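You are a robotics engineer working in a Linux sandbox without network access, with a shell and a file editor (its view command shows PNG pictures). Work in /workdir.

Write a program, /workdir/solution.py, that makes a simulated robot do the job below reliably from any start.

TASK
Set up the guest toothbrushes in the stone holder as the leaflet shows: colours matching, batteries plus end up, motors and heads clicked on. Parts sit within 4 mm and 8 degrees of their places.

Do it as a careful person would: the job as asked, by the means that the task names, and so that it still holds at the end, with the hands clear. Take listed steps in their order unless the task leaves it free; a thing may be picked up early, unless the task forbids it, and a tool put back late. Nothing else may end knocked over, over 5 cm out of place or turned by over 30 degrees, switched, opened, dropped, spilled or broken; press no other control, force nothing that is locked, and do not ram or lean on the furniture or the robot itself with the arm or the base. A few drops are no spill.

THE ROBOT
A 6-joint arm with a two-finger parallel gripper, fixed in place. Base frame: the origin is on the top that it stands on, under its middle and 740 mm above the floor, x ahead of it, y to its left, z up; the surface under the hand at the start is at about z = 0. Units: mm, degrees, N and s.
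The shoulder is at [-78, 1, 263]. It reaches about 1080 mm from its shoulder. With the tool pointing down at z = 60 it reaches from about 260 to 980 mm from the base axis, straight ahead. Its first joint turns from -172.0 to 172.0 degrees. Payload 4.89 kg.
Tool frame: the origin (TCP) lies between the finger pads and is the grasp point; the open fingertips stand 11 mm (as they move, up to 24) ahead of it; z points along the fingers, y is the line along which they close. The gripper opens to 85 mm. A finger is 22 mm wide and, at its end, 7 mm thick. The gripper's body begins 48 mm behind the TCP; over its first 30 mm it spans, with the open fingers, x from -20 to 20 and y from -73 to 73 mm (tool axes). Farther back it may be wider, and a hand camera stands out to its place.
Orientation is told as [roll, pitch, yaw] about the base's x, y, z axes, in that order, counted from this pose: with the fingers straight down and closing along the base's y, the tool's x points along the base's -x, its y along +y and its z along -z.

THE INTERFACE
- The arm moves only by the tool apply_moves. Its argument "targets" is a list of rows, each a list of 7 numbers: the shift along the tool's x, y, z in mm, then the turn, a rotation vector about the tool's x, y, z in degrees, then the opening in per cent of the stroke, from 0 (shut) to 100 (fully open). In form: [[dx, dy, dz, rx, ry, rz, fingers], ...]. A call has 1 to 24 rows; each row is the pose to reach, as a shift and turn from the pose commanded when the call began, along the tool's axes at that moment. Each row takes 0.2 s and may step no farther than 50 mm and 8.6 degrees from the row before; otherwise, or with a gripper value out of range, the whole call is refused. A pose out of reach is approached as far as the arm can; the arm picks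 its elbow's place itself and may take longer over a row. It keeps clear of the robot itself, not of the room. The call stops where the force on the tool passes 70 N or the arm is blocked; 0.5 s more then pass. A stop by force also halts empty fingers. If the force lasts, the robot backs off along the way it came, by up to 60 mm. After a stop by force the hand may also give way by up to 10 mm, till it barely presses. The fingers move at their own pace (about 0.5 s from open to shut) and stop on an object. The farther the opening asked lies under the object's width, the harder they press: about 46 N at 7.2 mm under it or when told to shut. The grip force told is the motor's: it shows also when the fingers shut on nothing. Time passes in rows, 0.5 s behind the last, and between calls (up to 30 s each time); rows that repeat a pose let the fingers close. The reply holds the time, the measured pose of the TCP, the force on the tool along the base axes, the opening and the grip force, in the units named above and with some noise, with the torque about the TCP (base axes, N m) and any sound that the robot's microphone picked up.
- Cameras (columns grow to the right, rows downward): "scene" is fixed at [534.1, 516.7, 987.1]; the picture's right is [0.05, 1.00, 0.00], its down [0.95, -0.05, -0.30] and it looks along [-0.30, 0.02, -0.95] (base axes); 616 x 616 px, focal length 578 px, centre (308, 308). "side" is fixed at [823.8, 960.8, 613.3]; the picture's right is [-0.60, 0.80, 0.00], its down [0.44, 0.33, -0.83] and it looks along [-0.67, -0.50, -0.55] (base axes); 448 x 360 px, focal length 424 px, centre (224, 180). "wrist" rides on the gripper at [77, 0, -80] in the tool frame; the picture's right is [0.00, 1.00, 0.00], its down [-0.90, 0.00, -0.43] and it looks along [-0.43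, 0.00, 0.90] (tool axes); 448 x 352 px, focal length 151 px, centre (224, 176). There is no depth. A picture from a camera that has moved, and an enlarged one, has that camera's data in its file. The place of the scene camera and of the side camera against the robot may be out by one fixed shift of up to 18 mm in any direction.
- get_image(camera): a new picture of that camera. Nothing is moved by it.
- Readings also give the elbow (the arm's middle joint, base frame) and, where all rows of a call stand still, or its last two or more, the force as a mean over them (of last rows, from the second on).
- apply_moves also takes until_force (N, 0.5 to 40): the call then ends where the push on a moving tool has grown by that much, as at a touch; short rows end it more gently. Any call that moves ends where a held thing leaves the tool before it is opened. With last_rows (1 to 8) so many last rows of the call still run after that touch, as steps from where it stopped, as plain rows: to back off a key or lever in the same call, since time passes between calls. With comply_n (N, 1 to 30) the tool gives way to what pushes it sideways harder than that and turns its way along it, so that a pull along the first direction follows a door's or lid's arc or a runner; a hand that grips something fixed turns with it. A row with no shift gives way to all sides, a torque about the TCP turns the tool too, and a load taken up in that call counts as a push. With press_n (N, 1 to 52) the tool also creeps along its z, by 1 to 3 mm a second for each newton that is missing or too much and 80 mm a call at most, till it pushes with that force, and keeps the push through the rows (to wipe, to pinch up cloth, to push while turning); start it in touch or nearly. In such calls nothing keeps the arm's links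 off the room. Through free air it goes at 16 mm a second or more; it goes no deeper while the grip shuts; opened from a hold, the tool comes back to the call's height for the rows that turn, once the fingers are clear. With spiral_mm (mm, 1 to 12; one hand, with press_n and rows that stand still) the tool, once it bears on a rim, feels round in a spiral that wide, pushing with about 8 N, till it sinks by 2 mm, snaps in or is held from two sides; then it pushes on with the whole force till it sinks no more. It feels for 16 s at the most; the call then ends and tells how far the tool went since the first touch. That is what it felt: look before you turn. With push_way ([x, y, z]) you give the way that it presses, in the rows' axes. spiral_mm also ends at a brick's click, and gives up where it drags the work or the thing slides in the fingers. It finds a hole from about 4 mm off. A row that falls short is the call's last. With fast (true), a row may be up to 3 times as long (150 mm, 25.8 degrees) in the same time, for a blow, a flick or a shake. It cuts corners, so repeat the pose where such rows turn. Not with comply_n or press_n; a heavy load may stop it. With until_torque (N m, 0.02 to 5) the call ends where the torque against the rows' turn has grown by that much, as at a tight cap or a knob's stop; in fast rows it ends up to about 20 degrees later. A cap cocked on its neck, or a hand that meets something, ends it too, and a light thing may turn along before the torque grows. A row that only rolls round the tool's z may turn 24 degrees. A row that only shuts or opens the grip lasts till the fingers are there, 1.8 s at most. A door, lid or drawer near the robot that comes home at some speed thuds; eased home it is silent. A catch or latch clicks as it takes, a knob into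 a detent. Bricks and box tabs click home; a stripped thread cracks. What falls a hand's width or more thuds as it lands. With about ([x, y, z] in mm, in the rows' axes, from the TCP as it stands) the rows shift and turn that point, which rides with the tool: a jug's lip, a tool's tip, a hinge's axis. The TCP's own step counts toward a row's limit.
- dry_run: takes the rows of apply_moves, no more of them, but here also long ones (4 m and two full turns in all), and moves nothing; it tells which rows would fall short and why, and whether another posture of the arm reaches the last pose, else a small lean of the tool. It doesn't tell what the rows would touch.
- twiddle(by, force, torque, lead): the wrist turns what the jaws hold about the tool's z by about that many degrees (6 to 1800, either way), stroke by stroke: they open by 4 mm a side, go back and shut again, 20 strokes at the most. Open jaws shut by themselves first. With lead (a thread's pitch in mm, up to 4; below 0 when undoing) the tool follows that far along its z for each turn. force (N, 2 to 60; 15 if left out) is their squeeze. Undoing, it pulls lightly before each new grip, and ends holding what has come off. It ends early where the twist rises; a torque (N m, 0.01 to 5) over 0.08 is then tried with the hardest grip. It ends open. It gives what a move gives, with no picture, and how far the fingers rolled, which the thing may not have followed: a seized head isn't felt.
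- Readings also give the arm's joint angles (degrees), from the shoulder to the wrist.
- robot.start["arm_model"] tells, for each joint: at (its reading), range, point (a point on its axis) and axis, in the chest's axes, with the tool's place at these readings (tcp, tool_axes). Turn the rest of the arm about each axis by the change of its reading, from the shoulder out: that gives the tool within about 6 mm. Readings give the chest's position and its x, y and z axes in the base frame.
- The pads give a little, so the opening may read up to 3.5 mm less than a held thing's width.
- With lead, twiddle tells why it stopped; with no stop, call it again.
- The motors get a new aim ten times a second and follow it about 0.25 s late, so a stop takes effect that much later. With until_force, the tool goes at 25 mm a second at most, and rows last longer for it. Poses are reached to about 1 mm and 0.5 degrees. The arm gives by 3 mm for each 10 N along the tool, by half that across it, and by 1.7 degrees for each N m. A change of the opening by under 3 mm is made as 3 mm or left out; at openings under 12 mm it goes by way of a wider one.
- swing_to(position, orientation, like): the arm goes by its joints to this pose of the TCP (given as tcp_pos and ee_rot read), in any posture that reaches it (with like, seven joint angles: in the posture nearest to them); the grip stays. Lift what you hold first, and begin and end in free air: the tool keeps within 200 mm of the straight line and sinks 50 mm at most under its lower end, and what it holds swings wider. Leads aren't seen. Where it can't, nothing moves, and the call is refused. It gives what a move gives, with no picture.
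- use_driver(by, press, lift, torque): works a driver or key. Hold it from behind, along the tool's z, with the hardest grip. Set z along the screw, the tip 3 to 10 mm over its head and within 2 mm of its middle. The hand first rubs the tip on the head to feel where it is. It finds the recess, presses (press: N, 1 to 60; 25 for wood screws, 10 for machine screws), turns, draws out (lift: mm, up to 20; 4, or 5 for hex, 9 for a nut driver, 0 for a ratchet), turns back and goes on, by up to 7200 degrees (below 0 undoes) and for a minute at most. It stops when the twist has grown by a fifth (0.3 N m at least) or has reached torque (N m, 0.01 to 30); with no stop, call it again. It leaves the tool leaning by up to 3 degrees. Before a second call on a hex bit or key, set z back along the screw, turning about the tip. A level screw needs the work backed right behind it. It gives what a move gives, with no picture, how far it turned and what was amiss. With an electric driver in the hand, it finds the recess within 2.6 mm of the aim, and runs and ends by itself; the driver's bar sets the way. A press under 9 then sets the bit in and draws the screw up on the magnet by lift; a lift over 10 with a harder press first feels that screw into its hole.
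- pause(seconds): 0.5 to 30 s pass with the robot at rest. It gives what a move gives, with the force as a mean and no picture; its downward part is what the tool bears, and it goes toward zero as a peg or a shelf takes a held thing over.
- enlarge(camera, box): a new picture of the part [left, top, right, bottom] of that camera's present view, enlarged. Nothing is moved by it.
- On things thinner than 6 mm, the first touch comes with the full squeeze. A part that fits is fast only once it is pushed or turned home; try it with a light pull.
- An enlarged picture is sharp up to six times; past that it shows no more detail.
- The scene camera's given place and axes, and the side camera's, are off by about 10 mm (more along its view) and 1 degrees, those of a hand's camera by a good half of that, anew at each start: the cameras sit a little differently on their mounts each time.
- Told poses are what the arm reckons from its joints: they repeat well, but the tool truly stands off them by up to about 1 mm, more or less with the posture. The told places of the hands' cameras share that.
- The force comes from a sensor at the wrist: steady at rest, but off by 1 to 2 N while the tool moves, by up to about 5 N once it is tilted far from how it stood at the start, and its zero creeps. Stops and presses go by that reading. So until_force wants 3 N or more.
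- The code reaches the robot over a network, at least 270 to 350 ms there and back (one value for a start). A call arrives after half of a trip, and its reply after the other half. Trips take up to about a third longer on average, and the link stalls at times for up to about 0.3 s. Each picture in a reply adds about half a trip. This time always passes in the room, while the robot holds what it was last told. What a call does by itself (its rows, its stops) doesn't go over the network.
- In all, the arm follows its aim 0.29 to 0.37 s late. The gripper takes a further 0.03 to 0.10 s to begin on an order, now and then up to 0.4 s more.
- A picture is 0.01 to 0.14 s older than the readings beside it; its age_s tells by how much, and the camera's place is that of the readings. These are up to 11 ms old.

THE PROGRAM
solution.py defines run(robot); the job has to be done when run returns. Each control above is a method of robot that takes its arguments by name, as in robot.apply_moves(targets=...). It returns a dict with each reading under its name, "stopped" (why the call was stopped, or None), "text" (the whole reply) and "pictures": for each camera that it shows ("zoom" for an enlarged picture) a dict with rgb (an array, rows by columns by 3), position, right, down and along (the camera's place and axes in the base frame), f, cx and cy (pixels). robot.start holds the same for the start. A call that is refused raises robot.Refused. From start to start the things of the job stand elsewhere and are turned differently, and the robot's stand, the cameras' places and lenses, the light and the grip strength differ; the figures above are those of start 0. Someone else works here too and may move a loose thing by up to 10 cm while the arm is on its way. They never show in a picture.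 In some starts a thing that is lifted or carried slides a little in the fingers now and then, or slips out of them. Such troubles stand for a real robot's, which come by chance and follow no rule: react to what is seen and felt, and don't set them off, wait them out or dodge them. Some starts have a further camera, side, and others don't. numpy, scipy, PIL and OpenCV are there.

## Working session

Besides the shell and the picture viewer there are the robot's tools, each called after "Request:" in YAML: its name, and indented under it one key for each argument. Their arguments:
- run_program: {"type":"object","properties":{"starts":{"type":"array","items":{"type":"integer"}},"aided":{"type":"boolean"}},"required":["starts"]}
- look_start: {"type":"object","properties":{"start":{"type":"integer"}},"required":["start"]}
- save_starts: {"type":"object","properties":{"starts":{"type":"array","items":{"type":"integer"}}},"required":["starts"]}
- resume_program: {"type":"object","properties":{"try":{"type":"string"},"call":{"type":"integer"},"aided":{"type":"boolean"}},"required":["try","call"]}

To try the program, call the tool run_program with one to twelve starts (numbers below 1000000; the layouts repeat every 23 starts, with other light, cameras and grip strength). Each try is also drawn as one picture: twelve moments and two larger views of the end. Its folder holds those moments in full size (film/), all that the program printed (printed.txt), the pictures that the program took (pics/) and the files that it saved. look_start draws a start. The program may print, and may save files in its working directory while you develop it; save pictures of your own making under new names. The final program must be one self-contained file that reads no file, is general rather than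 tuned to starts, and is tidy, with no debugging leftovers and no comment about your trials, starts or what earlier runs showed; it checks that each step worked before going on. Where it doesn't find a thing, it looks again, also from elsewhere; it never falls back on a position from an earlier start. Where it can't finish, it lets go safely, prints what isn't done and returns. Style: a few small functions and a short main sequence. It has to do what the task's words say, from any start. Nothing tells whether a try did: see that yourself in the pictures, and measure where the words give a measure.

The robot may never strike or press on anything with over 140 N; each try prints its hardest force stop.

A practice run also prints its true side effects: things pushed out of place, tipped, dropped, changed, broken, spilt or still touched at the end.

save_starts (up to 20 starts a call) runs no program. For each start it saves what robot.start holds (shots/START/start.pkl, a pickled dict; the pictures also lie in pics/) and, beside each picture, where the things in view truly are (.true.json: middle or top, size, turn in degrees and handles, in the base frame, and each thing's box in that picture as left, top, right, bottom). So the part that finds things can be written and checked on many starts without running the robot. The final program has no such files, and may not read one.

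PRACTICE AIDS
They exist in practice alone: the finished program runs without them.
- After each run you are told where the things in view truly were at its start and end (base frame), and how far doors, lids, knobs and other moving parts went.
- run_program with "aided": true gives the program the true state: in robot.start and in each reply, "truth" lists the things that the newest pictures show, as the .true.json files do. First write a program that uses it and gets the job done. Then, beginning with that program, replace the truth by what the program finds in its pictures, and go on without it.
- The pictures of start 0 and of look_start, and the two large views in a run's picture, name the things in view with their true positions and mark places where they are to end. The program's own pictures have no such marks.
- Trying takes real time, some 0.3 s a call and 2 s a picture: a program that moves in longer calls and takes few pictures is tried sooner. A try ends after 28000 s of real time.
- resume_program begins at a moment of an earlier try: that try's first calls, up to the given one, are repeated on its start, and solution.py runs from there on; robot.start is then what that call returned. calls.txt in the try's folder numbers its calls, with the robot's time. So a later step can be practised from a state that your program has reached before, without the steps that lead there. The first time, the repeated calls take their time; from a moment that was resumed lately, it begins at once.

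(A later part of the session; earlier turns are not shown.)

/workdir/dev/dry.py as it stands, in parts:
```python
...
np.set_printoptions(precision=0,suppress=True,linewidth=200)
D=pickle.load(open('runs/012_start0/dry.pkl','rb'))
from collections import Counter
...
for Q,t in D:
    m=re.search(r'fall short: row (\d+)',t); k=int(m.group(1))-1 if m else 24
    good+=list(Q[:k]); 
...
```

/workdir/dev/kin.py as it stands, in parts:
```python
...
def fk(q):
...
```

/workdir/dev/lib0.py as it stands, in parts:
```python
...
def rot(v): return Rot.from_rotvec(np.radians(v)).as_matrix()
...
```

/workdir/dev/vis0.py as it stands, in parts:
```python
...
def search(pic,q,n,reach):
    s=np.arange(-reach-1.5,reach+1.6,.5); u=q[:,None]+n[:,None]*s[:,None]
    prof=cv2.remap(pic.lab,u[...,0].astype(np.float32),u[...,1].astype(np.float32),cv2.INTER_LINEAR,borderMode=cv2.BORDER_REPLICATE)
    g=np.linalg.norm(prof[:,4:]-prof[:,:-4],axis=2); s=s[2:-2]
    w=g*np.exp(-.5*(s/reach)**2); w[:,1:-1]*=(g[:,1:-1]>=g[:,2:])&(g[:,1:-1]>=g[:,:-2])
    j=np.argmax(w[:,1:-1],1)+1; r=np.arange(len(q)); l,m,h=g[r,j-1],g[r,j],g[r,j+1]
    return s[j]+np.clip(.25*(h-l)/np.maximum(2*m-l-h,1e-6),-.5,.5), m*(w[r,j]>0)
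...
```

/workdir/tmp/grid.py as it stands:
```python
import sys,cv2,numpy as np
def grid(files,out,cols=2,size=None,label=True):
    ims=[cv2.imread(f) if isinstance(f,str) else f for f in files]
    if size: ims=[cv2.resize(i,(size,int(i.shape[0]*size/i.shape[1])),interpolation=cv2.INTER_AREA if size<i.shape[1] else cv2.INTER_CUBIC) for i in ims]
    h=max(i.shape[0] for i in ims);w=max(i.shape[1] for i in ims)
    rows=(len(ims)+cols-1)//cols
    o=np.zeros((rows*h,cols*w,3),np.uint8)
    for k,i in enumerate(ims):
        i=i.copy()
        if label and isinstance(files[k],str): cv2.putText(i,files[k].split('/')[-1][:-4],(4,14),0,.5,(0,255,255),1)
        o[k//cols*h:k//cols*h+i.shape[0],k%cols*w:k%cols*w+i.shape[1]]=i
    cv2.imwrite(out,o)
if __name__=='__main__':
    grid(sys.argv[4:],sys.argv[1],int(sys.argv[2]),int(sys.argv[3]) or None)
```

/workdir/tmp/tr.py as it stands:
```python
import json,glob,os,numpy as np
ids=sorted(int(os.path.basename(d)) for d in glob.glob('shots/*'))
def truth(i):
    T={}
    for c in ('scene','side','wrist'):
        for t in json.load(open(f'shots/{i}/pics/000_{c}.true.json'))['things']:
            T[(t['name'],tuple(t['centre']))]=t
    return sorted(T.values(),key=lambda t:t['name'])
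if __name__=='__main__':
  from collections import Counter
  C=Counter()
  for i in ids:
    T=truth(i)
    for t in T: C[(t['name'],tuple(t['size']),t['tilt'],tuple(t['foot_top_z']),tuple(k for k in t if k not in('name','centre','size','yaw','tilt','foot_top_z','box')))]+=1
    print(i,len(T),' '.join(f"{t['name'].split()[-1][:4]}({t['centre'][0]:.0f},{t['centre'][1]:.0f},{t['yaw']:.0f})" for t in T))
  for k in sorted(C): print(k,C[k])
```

View /workdir/tmp/b.png

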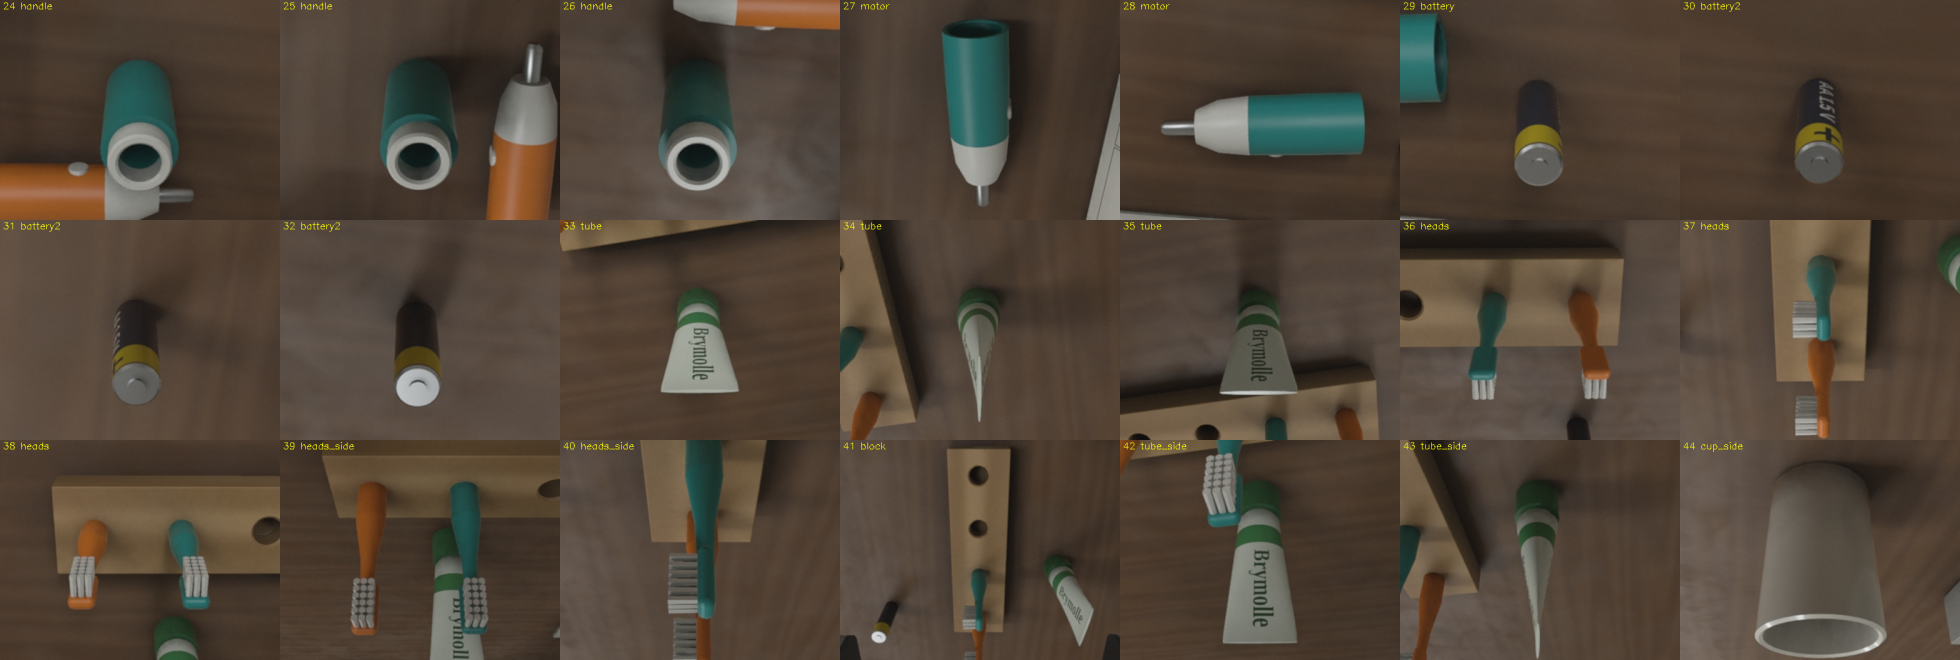

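View /workdir/tmp/a.png

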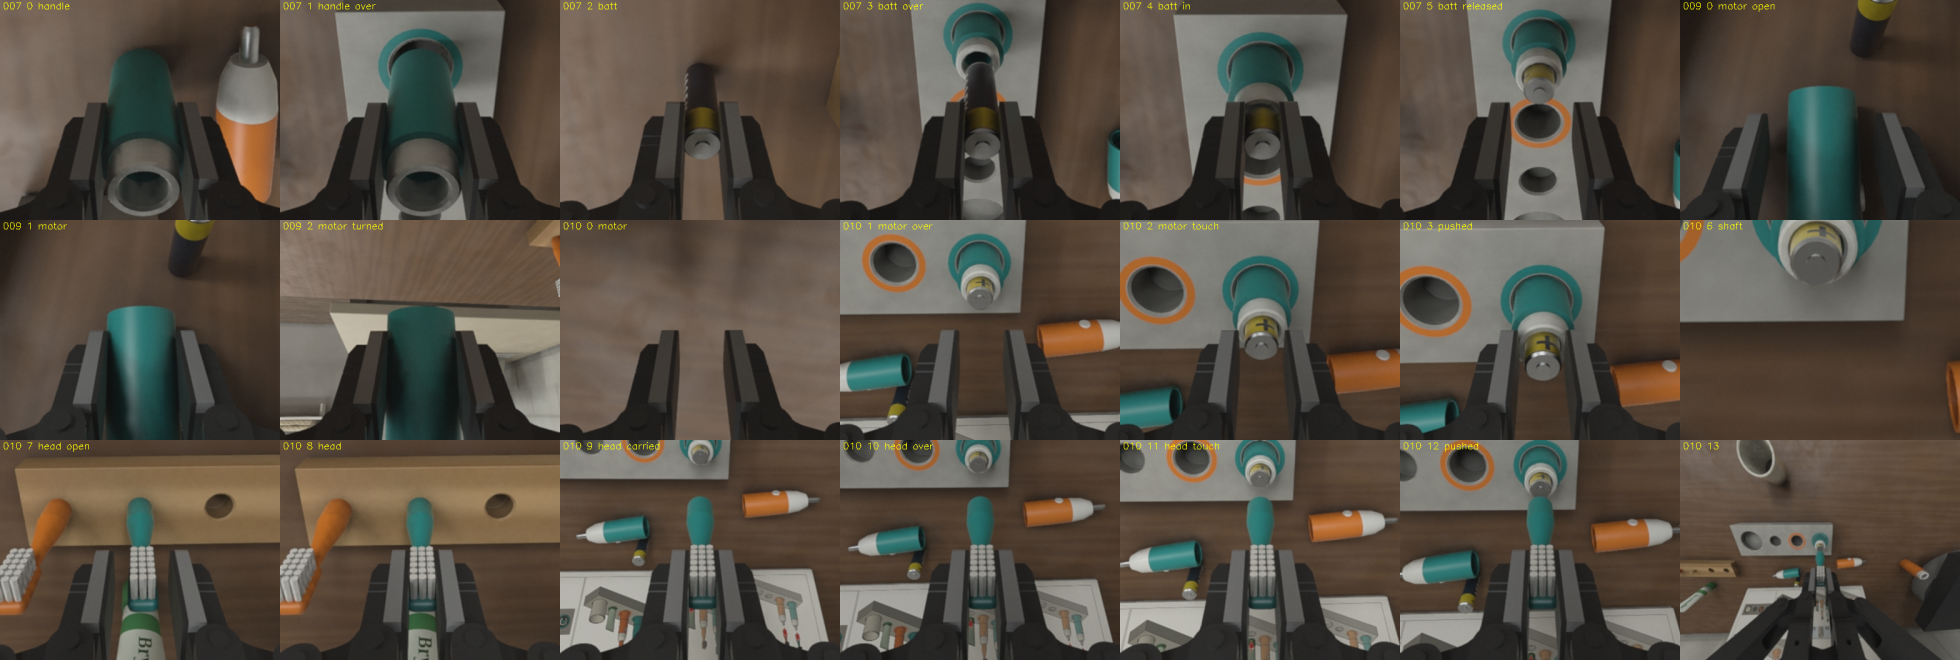

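```bash
cd /workdir && python3 - <<'E'
import sys,pickle,numpy as np
sys.path[:0]=['tmp','dev']
from tr import *
from lib0 import *; exec(open('dev/kin.py').read())
np.set_printoptions(precision=0,suppress=True,linewidth=200)
for i in ids:
    s=pickle.load(open(f'shots/{i}/start.pkl','rb')); T=truth(i)
    q=np.delete(s['joint angles'],2); err=np.linalg.norm(fk(q)[0][:3,3]-s['tcp_pos'])
    c=s['pictures']['scene']; aim=np.array(c['position'])-np.array(c['along'])*c['position'][2]/c['along'][2]
    g=lambda n:[t for t in T if n in t['name']]
    rho=lambda t:np.hypot(t['centre'][0]-60,t['centre'][1])
    L=g('leaflet')[0]; H=g('holder')[0]
    loc=np.array([rot([0,0,-L['yaw']])@(np.array(t['centre'])-L['centre']) for t in T if t is not L])
    print(i,'e%.0f'%err,np.array(s['tcp_pos']),q[[0,4,5]],'aim',aim[:2],'H',np.array(H['centre'][:2]),'L',np.array(L['centre'][:2]),L['yaw'],'head %.0f'%max([rho(t) for t in g('head')]+[0]),'mot',np.array([rho(t) for t in g('motor')]),'tube',np.array([rho(t) for t in g('paste')]),'ymax',loc[loc[:,1].argmax(),:2])
print(s['arm_model']); print(s['chest position'],s['chest axes'])
E
sed -n 1,60p dev/dims1.py
```

```text
0 e1 [-68. 600. 305.] [89. 90. 89.] aim [219. 533.] H [216. 516.] L [-73. 513.] 84.0 head 870 mot [592. 343.] tube [830.] ymax [ 331. -115.]
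1 e1 [-129.  543.  258.] [96. 90. 96.] aim [349. 595.] H [391. 374.] L [-57. 580.] 92.0 head 843 mot [470. 400.] tube [761.] ymax [  32. -159.]
import sys,pickle; sys.path[:0]=['dev','tmp']
from vis0 import *; from grid import grid
np.set_printoptions(precision=2,suppress=True,linewidth=200)
L=pickle.load(open('runs/006_start0/log.pkl','rb'))
def ringpts(p,hue):
    hsv=cv2.cvtColor(p.rgb,cv2.COLOR_RGB2HSV); m=(hsv[...,0]>75)&(hsv[...,0]<100)&(hsv[...,1]>70)
    return np.argwhere(m)[:,::-1].mean(0)
pics=[Pic(l) for l in L[:21] if l['tag']=='rings']
def r0(x): return np.concatenate([p.px(np.array([x[6],x[7],38]),p.told@pose(x[:3],x[3:6]))-ringpts(p,0) for p in pics]+[x[:6]*.5])
s=least_squares(r0,np.r_[np.zeros(6),205,429],loss='cauchy',f_scale=3); print(s.x,s.fun)
pics=[Pic(l) for l in L[:21]]
def make(x):
    xs=x[10:14]; ro,ri,rt,rc=x[14:18]
    m=[('stone',box([-x[18],x[18]],[-x[19],x[19]],[38])),('teal',ring(38,ro,x=xs[0])),('stone',ring(38,ri,x=xs[0])),('orange',ring(38,ro,x=xs[1])),('stone',ring(38,ri,x=xs[1])),('hole',ring(38,rt,x=xs[2])),('hole',ring(38,rc,x=xs[3]))]
    return m,pose([x[6],x[7],x[8]],[0,0,x[9]]),pose(x[:3],x[3:6])
x0=np.r_[s.x[:6],216,516,0,83,-88,-30,24,82,21.5,17,14,25,120,40]
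x,obs,f=bundle(pics,make,x0,flat=True,reaches=(12,8,5,3,3))
print(x,np.median(abs(f)))
m,T,fix=make(x); pickle.dump(fix,open('tmp/fix0.pkl','wb'))
for p,k,a,b,t,n,q,w in obs:
    e=np.sum((p.px(put(T,points(m,k,a,b,t)))-q)*n,1); sc=np.linalg.norm(p.T[:3,3]-T[:3,3])/p.f
    print('%.2f mm/px'%sc,[round(float(np.median(abs(e[k==j]))*sc),2) if (k==j).any() else None for j in range(7)])
grid([draw(pics[i],m,T,True) for i in (0,1,9,10,15,14)],'tmp/a.png',3)Traceback (most recent call last):
  File "<stdin>", line 12, in <module>
IndexError: list index out of range
```

```bash
cd /workdir && python3 - <<'E'
import sys,pickle,numpy as np
sys.path[:0]=['tmp','dev']
from tr import *
from lib0 import *; exec(open('dev/kin.py').read())
np.set_printoptions(precision=0,suppress=True,linewidth=200)
f=lambda a:','.join('%.0f'%x for x in a)
for i in ids:
    s=pickle.load(open(f'shots/{i}/start.pkl','rb')); T=truth(i)
    q=np.delete(s['joint angles'],2); err=np.linalg.norm(fk(q)[0][:3,3]-s['tcp_pos'])
    c=s['pictures']['scene']; aim=np.array(c['position'])-np.array(c['along'])*c['position'][2]/c['along'][2]
    g=lambda n:[t for t in T if n in t['name']]
    rho=lambda t:np.hypot(t['centre'][0]-60,t['centre'][1])
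    L=g('leaflet')[0]; H=(g('holder')+[dict(centre=[0,0])])[0]
    loc=np.array([rot([0,0,-L['yaw']])@(np.array(t['centre'])-L['centre']) for t in T if t is not L])
    print(i,'e%.0f'%err,f(s['tcp_pos']),f(q[[0,4,5]]),'aim',f(aim[:2]),'H',f(H['centre'][:2]),'L',f(L['centre'][:2]+[L['yaw']]),'head %.0f'%max([rho(t) for t in g('head')]+[0]),'mot',f([rho(t) for t in g('motor')]),'tube',f([rho(t) for t in g('paste')]),'ymax',f(loc[loc[:,1].argmax(),:2]))
print({k:v for k,v in s['arm_model'].items()} if isinstance(s['arm_model'],dict) else s['arm_model']); print(s['chest position'],s['chest axes'])
E
```

```text
0 e1 -68,600,305 89,90,89 aim 219,533 H 216,516 L -73,513,84 head 870 mot 592,343 tube 830 ymax 331,-115
1 e1 -129,543,258 96,90,96 aim 349,595 H 391,374 L -57,580,92 head 843 mot 470,400 tube 761 ymax 32,-159Traceback (most recent call last):
  File "<stdin>", line 13, in <module>
IndexError: list index out of range
```

```bash
cd /workdir && python3 - <<'E'
import sys,pickle,numpy as np
sys.path[:0]=['tmp','dev']
from tr import *
from lib0 import *; exec(open('dev/kin.py').read())
np.set_printoptions(precision=0,suppress=True,linewidth=200)
f=lambda a:','.join('%.0f'%x for x in a)
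for i in ids:
    s=pickle.load(open(f'shots/{i}/start.pkl','rb')); T=truth(i)
    q=np.delete(s['joint angles'],2); err=np.linalg.norm(fk(q)[0][:3,3]-s['tcp_pos'])
    c=s['pictures']['scene']; aim=np.array(c['position'])-np.array(c['along'])*c['position'][2]/c['along'][2]
    g=lambda n:[t for t in T if n in t['name']]
    rho=lambda t:np.hypot(t['centre'][0]-60,t['centre'][1])
    L=(g('leaflet')+[dict(centre=[0,0,0],yaw=0)])[0]; H=(g('holder')+[dict(centre=[0,0])])[0]
    loc=np.array([rot([0,0,-L['yaw']])@(np.array(t['centre'])-L['centre']) for t in T if t is not L])
    print(i,'e%.0f'%err,f(s['tcp_pos']),f(q[[0,4,5]]),'aim',f(aim[:2]),'H',f(H['centre'][:2]),'L',f(L['centre'][:2]+[L['yaw']]),'head %.0f'%max([rho(t) for t in g('head')]+[0]),'mot',f([rho(t) for t in g('motor')]),'tube',f([rho(t) for t in g('paste')]),'ymax',f(loc[loc[:,1].argmax(),:2]))
print(str(s['arm_model'])[:900]); print(s['chest position'],s['chest axes'])
E
```

```text
0 e1 -68,600,305 89,90,89 aim 219,533 H 216,516 L -73,513,84 head 870 mot 592,343 tube 830 ymax 331,-115
1 e1 -129,543,258 96,90,96 aim 349,595 H 391,374 L -57,580,92 head 843 mot 470,400 tube 761 ymax 32,-159
2 e0 369,419,310 39,90,39 aim 262,504 H 359,417 L 0,0,0 head 852 mot 374,299 tube 766 ymax 157,846
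3 e0 -162,352,441 103,-90,-77 aim 253,570 H 253,516 L -106,404,92 head 888 mot 382,523 tube 706 ymax 416,-112
4 e0 228,462,282 54,90,54 aim 231,495 H 224,479 L -109,446,82 head 797 mot 500,244 tube 814 ymax 442,-184
5 e1 384,366,262 33,90,33 aim 172,550 H 234,533 L 0,0,0 head 876 mot 329,322 tube 898 ymax 269,873
7 e0 427,336,258 27,90,27 aim 243,643 H 275,644 L 0,0,0 head 887 mot 456,414 tube 643 ymax 154,882
8 e0 250,411,316 48,90,48 aim 340,582 H 318,418 L 0,0,0 head 852 mot 303,475 tube 523 ymax 135,904
9 e0 -23,473,306 84,90,83 aim 159,559 H 136,454 L -100,486,84 head 844 mot 327,418 tube 907 ymax 244,-154
10 e2 603,288,345 15,90,15 aim 288,583 H 180,554 L 0,0,0 head 897 mot 401,466 tube 449 ymax 326,889
11 e0 254,439,321 50,90,50 aim 252,548 H 180,370 L 0,0,0 head 763 mot 525,472 tube 837 ymax 314,855
12 e1 323,-522,314 -76,90,-76 aim 636,-223 H 470,-136 L 0,0,0 head 807 mot 506,579 tube 914 ymax 458,32
13 e2 673,-386,296 -43,90,-43 aim 578,-306 H 496,-182 L 0,0,0 head 762 mot 324,501 tube 460 ymax 514,-75
14 e0 -189,435,361 104,90,104 aim 289,571 H 144,506 L -142,476,92 head 744 mot 174,375 tube 708 ymax 137,-145
15 e0 383,344,317 30,90,30 aim 164,548 H 331,637 L 0,0,0 head 808 mot 378,341 tube 549 ymax 145,869
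16 e0 331,457,254 45,90,45 aim 220,689 H 326,644 L 0,0,0 head 871 mot 424,585 tube 674 ymax 303,938
17 e1 535,302,353 19,90,19 aim 142,574 H 121,541 L 0,0,0 head 818 mot 557,479 tube 742 ymax 173,754
18 e1 177,539,268 64,90,64 aim 293,552 H 402,458 L -32,435,85 head 739 mot 363,396 tube 745 ymax 390,-50
19 e0 316,384,271 39,90,39 aim 184,638 H 179,460 L 0,0,0 head 781 mot 383,386 tube 529 ymax 86,887
21 e1 -90,378,441 92,-90,-88 aim 178,473 H 264,452 L -64,373,85 head 791 mot 387,314 tube 804 ymax 313,-214
22 e1 122,546,326 69,90,69 aim 158,546 H 196,387 L -106,521,90 head 748 mot 213,373 tube 749 ymax 227,-132
23 e0 392,448,254 40,90,40 aim 226,490 H 216,516 L 0,0,0 head 870 mot 592,343 tube 830 ymax 161,864
24 e1 393,387,334 34,90,34 aim 356,529 H 391,374 L 0,0,0 head 843 mot 470,400 tube 761 ymax 231,825
25 e0 -154,440,316 100,90,100 aim 254,570 H 359,417 L -59,586,93 head 852 mot 374,299 tube 766 ymax 16,-159
26 e1 92,581,279 74,90,74 aim 159,600 H 253,516 L -106,404,92 head 888 mot 382,523 tube 706 ymax 416,-112
27 e1 606,276,345 14,90,14 aim 207,546 H 222,480 L 0,0,0 head 797 mot 501,243 tube 813 ymax 133,859
28 e1 454,347,345 26,90,26 aim 215,578 H 234,533 L 0,0,0 head 876 mot 329,322 tube 898 ymax 269,873
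30 e0 153,406,284 58,90,58 aim 261,674 H 275,644 L -113,576,97 head 887 mot 456,414 tube 643 ymax -159,-143
31 e1 304,377,294 40,90,40 aim 305,581 H 318,418 L 0,0,0 head 852 mot 303,475 tube 523 ymax 135,904
32 e0 12,486,231 80,90,80 aim 200,572 H 136,454 L -100,486,84 head 844 mot 327,418 tube 907 ymax 244,-154
33 e1 -95,552,322 92,90,92 aim 271,521 H 182,554 L -89,427,94 head 897 mot 402,467 tube 449 ymax 274,-135
34 e0 421,457,274 38,90,38 aim 197,560 H 180,370 L 0,0,0 head 763 mot 525,472 tube 837 ymax 314,855
35 e0 353,162,317 6,90,5 aim 596,-241 H 471,-137 L 0,0,0 head 809 mot 507,581 tube 915 ymax 459,31
36 e1 558,-56,259 -22,90,-22 aim 585,-301 H 496,-182 L 581,139,-4 head 762 mot 324,501 tube 460 ymax -52,-218
37 e1 374,425,334 39,90,39 aim 206,525 H 144,506 L 0,0,0 head 744 mot 174,375 tube 708 ymax 301,853
38 e0 362,308,341 28,90,28 aim 141,518 H 331,637 L 0,0,0 head 808 mot 378,341 tube 549 ymax 145,869
39 e1 477,321,289 23,90,23 aim 240,736 H 326,644 L 0,0,0 head 871 mot 424,585 tube 674 ymax 303,938
{'at': [22.85, 6.57, 0.0, 106.65, 113.18, 90.08, 22.9], 'range': [[-170.0, 170.0], [-95.0, 112.0], [0.0, 0.0], [2.0, 164.0], [-66.0, 273.0], [-170.0, 170.0], [-175.0, 175.0]], 'point': [[60.0, 0.0, 0.0], [6.4, 127.2, 0.0], [6.4, 127.2, 0.0], [102.1, 25.3, 422.2], [434.0, 165.2, 267.7], [384.7, 282.2, 267.7], [476.9, 320.9, 167.6]], 'axis': [[0.0, 0.0, 1.0], [-0.3883, 0.9215, 0.0], [0.0, 0.0, 0.0], [-0.3883, 0.9215, 0.0], [0.3883, -0.9215, 0.0], [-0.9215, -0.3883, 0.0007], [-0.0001, -0.0016, -1.0]], 'slides': [False, False, False, False, False, False, False], 'tcp': [476.9, 320.7, 25.6], 'tool_axes': [[-1.0, 0.0008, 0.0001], [0.0008, 1.0, -0.0016], [-0.0001, -0.0016, -1.0]]}
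[-0.1, 0.0, 263.0] [[1.0, -0.0002, 0.0], [0.0002, 1.0, 0.0], [0.0, 0.0, 1.0]]
```

```bash
cd /workdir && mkdir -p src && cat > src/a_geom.py <<'E'
"""Sets up the guest toothbrushes in the stone holder as the leaflet shows.

Each thing is a model of coloured convex pieces. It is found by its colours and measured by its
edges, and the same model keeps the hand clear of it. Poses are 4 x 4 arrays; units are mm,
degrees and N.
"""
from dataclasses import dataclass, field
from itertools import product

import cv2
import numpy as np
from numpy.linalg import inv, norm
from scipy.spatial.transform import Rotation


class Trouble(Exception):
    """A step did not work out."""


# ------------------------------------------------------------------------------------ geometry

UP = np.array([0., 0., 1.])


def pose(place=(0, 0, 0), turn=(0, 0, 0)):
    """Poses from places and rotation vectors."""
    place, turn = np.broadcast_arrays(place, turn)
    T = np.tile(np.eye(4), place.shape[:-1] + (1, 1))
    turns = Rotation.from_rotvec(np.radians(turn).reshape(-1, 3))
    T[..., :3, :3] = turns.as_matrix().reshape(turn.shape + (3,))
    T[..., :3, 3] = place
    return T


def turn_of(T):
    return Rotation.from_matrix(T[..., :3, :3].copy()).as_rotvec(degrees=True)


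def put(T, points):
    """Points given in the frames T, in the frame that T itself is given in."""
    if np.ndim(points) == 1:
        return T[..., :3, :3] @ points + T[..., :3, 3]
    return points @ np.swapaxes(T[..., :3, :3], -1, -2) + T[..., None, :3, 3]


def raised(T, by):
    return pose(np.multiply.outer(by, UP)) @ T


def unit(v):
    return v / np.maximum(norm(v, axis=-1, keepdims=True), 1e-9)


def dot(a, b):
    return np.sum(a * b, axis=-1)


def angle(a, b):
    return np.degrees(np.arccos(np.clip(dot(unit(a), unit(b)), -1, 1)))


def circle(z, r, ry=None, x=0, count=48):
    a = np.linspace(0, 2 * np.pi, count, endpoint=False)
    return np.c_[x + r * np.cos(a), (ry or r) * np.sin(a), np.full(count, z)]


def lathe(*circles):
    return np.vstack([circle(*c) for c in circles])


def box(x, y, z):
    return np.array(list(product(x, y, z)), float)


def spins(count):
    """Even turns about z."""
    return pose(turn=np.outer(np.arange(count) * 360 / count, UP))


DOWN = pose(turn=(0, 180, 0))
FACETS = np.vstack([UP, -UP] + [circle(np.sin(a), np.cos(a), count=16) for a in (-.8, 0, .8)])


E
cat > src/d_arm.py <<'E'
# ------------------------------------------------------------------------------------- the arm

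SHOULDER = np.array([60., 0., 263.])  # where the first two axes cross
UPPER_ARM, FOREARM, SIDESTEP, WRIST, HAND = 425, 392, 134, 100, 242
JOINT_RANGE = np.array([[-165, -20, 8, -60, 20, -172], [165, 105, 160, 268, 160, 172]])
STROKE = 85


def joints(T):
    """The joint angles for tool poses, with the elbow up and the wrist turned outward."""
    x, z = T[..., :3, 0], T[..., :3, 2]
    centre = T[..., :3, 3] - HAND * z - SHOULDER
    aside = np.arcsin(np.minimum(SIDESTEP / norm(centre[..., :2], axis=-1), 1))
    q1 = np.arctan2(centre[..., 1], centre[..., 0]) - aside
    ahead = np.stack([np.cos(q1), np.sin(q1), 0 * q1], -1)
    left = np.cross(UP, ahead)
    link = unit(np.cross(z, left))
    out, high = dot(centre - WRIST * link, ahead), dot(centre - WRIST * link, UP)
    stretch = (out ** 2 + high ** 2 - UPPER_ARM ** 2 - FOREARM ** 2) / (2 * UPPER_ARM * FOREARM)
    q3 = np.arccos(np.clip(stretch, -1, 1))
    q2 = np.arctan2(out, high) - np.arctan2(FOREARM * np.sin(q3), UPPER_ARM + FOREARM * np.cos(q3))
    q4 = q2 + q3 + np.arctan2(dot(link, UP), dot(link, ahead))
    q6 = np.arctan2(dot(x, np.cross(link, z)), -dot(x, link))
    return np.degrees(np.stack([q1, q2, q3, q4, np.radians(angle(z, left)), q6], -1))


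def skeleton(q):
    """The tool's poses for joint angles, and the places of the elbow and the three wrist joints."""
    q1, q2, q3, q4, q5, q6 = np.moveaxis(np.radians(q), -1, 0)[..., None]
    ahead = np.cos(q1) * [1, 0, 0] + np.sin(q1) * [0, 1, 0]
    left = np.cross(UP, ahead)
    upper, fore, link = (np.sin(a) * ahead + np.cos(a) * UP
                         for a in (q2, q2 + q3, q2 + q3 - q4 + np.pi / 2))
    links = [SHOULDER + UPPER_ARM * upper, FOREARM * fore, SIDESTEP * left, WRIST * link]
    places = np.cumsum(links, axis=0)
    z = np.cos(q5) * left + np.sin(q5) * np.cross(left, link)
    x = np.sin(q6) * np.cross(link, z) - np.cos(q6) * link
    T = pose(places[3] + HAND * z)
    T[..., :3, :3] = np.stack([x, np.cross(z, x), z], -1)
    return T, places


E
cat > tmp/t1.py <<'E'
import pickle,re
exec(open('src/a_geom.py').read()); exec(open('src/d_arm.py').read())
np.set_printoptions(precision=0,suppress=True,linewidth=200)
D=pickle.load(open('runs/012_start0/dry.pkl','rb'))
good=[];bad=[]
for Q,t in D:
    m=re.search(r'fall short: row (\d+)',t); k=int(m.group(1))-1 if m else 24
    good+=list(Q[:k])
    if m and 'body' in t.split('(')[1].split(';')[0]: bad.append(Q[k])
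good=np.array(good);bad=np.array(bad)
print(abs(joints(skeleton(good)[0])-good).max(0))
def feats(Q):
    T,(e,w,w2,c)=skeleton(Q); z=T[:,:3,2]; p=T[:,:3,3]
    ax=lambda P: np.hypot(np.hypot(P[:,0]-60,P[:,1]),np.maximum(P[:,2]-263,0))
    pl=lambda P: np.linalg.norm(np.maximum(abs(P-[10,0,85])-[150,130,15],0),axis=1)
    left=(w2-w)/134; a=SHOULDER+138*left; b=e+138*left
    def up(P):
        t=np.clip(dot(P-a,b-a)/425**2,0,1)[:,None]; return norm(P-a-t*(b-a),axis=1)
    cam=put(T,np.array([84,0,-96]))
    return np.c_[ax(w),ax(w2),ax(c),ax(p-120*z),ax(p),pl(p-160*z),pl(p-110*z),pl(p-60*z),pl(p),pl(cam),ax(cam),up(w2),up(c),up(p-120*z),up(p),up(cam),pl(w),pl(w2),pl(c)]
G=feats(good);B=feats(bad); mn=G.min(0); print(mn,len(bad)); print((B<mn+5).sum(0))
un=~(B<mn+5)[:,[0,1,11]].any(1); print(np.c_[B[un]-mn,bad[un]])
E
python3 tmp/t1.py
```

```text
[0. 0. 0. 0. 0. 0.]
[145. 198. 260. 200. 140.  90.  55.  27.  14.  51. 117. 134. 175. 156. 121.  98.  74.  95. 134.] 75
[27 27  9  0  0  1  0  0  1  0  0 25  3  1  1  2  0  1  1]
[[ 185.  159.  164. ...  112.  120.  101.]
 [  38.   30.   45. ...  159.  129.  -53.]
 [  40.   31.   25. ...  118.   80.   11.]
 ...
 [ 277.  246.  248. ...  101.   90.  -20.]
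 [ 179.  153.  127. ...   87.   81. -164.]
 [ 286.  254.  238. ...   85.   82.   30.]]
```

```bash
cd /workdir && cat >> tmp/t1.py <<'E'
np.set_printoptions(threshold=100000)
print('----')
un=~((B[:,0]<160)|(B[:,1]<210)|(B[:,11]<150)); print(un.sum()); 
keep=un&(B[:,0]<300)
print(np.c_[B[keep][:,[0,1,2,4,5,7,8,9,10,11,12,13,15]],bad[keep]])
from collections import Counter
print(Counter(re.sub(r'[-\d., ]+',' ',t)[:150] for _,t in D).most_common(6))
E
python3 tmp/t1.py | sed -n '/----/,$p'
```

```text
----
47
[[ 184.  227.  305.  196.   83.   63.   71.   82.  199.  170.  270.  289.  270.  111.   29.  154.  159.  129.  -53.]
 [ 186.  229.  285.  197.  121.   54.   57.  113.  199.  171.  252.  200.  120.    8.    7.  154.  118.   80.   11.]
 [ 291.  320.  386.  283.  332.  242.  190.  292.  297.  259.  351.  314.  330.   60.  -17.  139.  114.  119.  -76.]
 [ 208.  247.  327.  287.  294.  226.  191.  297.  303.  191.  290.  292.  344.   69.  -17.  151.  143.  134. -103.]
 [ 218.  256.  291.  165.  186.  100.   48.  170.  169.  200.  259.  173.   92.   47.   -9.  149.   95.   88.    2.]
 [ 230.  266.  350.  333.  318.  260.  234.  322.  354.  210.  310.  316.  378.   76.  -15.  148.  148.  116. -122.]
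 [ 242.  276.  336.  178.  147.   53.   19.  102.  185.  220.  305.  247.  162.   18.   13.  146.  114.   95.   -5.]
 [ 179.  223.  287.  193.  215.  121.   66.  175.  184.  165.  253.  222.  231.   59.  -17.  155.  127.  118.  -66.]
 [ 277.  308.  386.  347.  318.  248.  217.  320.  395.  249.  347.  323.  391.   87.  -11.  141.  129.   90. -142.]
 [ 198.  239.  312.  284.  259.  187.  160.  270.  364.  182.  277.  251.  313.   68.  -17.  152.  135.   90.  132.]
 [ 218.  256.  329.  297.  279.  207.  178.  202.  259.  200.  295.  266.  195.   60.  -17.  149.  132.   90.   29.]
 [ 186.  229.  263.  207.  192.  134.  107.  193.  206.  171.  226.  150.   90.  -59.  -14.  154.   97.   75.   16.]
 [ 298.  327.  364.  254.  301.  218.  172.  270.  258.  265.  333.  246.  183.   43.  -19.  137.   90.   80.   18.]
 [ 183.  227.  283.  200.  121.   51.   57.  111.  202.  169.  250.  200.  122.    4.    8.  155.  119.   79.   12.]]
[('every row is in reach', 378), ("would fall short: row (row : the arm would meet the robot's body; short by mm and degrees; no clear posture reaches the last pose from here; it does w", 70), ('would fall short: row (row : joint at its end ( is at the shoulder); short by mm and degrees; another posture of the arm reaches the last pose)', 42), ('would fall short: row (row : joint at its end ( is at the shoulder); short by mm and degrees; no clear posture reaches the last pose from here; it doe', 5), ("would fall short: row (row : the arm would meet the robot's body; short by mm and degrees; no clear posture reaches the last pose from here)", 3), ("would fall short: row (row : the arm would meet the robot's body; short by mm and degrees; another posture of the arm reaches the last pose)", 2)]
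```

```bash
cd /workdir && cat >> tmp/t1.py <<'E'
print('====')
b=bad[un]; print(b[np.argsort(b[:,0])][:,:2].T)
for lo in range(-90,130,15):
    g=good[(good[:,0]>=lo)&(good[:,0]<lo+15)]; print(lo,np.sort(g[:,1])[:1],end=' ')
print(); print([t for _,t in D if 'body' in t][3])
print([t for _,t in D if 'its end' in t][:2])
E
python3 tmp/t1.py | sed -n '/====/,$p'; python3 tmp/grid.py tmp/a.png 4 448 $(for i in 0 2 3 12 13 17 21 35; do echo shots/$i/pics/*side.png; done)
```

```text
====
[[-59. -43.   4.   8.  18.  39.  39.  43.  43.  45.  45.  47.  48.  51.  53.  53.  53.  54.  55.  56.  59.  60.  60.  60.  61.  61.  64.  68.  69.  70.  75.  75.  75.  76.  77.  79.  82.  83.  84.
   85.  87.  87.  90.  91.  94. 101. 111.]
 [-14. -22.   8.   7.  13. -20. -20. -19. -18. -18.  -6.  -9.  -6. -17. -17. -17. -17. -16. -17. -17. -17. -17. -17. -17. -17. -17. -17. -17. -17. -17. -15. -15. -15. -15. -14. -14. -13. -12. -12.
  -12. -12. -11. -10. -11.  -9. -10.  29.]]
-90 [] -75 [-8.] -60 [-30.] -45 [-28.] -30 [-28.] -15 [-29.] 0 [-27.] 15 [-29.] 30 [-22.] 45 [-17.] 60 [-17.] 75 [-14.] 90 [-10.] 105 [7.] 120 [] 
would fall short: row 19, 20, 21, 22, 23, 24 (row 19: the arm would meet the robot's body; short by 5.0 mm and 0.0 degrees; no clear posture reaches the last pose from here)
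['would fall short: row 6, 7, 8, 9, 10, 11, 12, 13, 14, 15, 16, 17, 18, 19, 20, 21, 22, 23, 24 (row 6: joint 6 at its end (1 is at the shoulder); short by 10.0 mm and 34.0 degrees; another posture of the arm reaches the last pose)', 'would fall short: row 6, 7, 8, 9, 10, 11, 12, 13, 14, 15, 16, 17, 18, 19, 20, 21, 22, 23, 24 (row 6: joint 6 at its end (1 is at the shoulder); short by 4.0 mm and 15.0 degrees; another posture of the arm reaches the last pose)']
```

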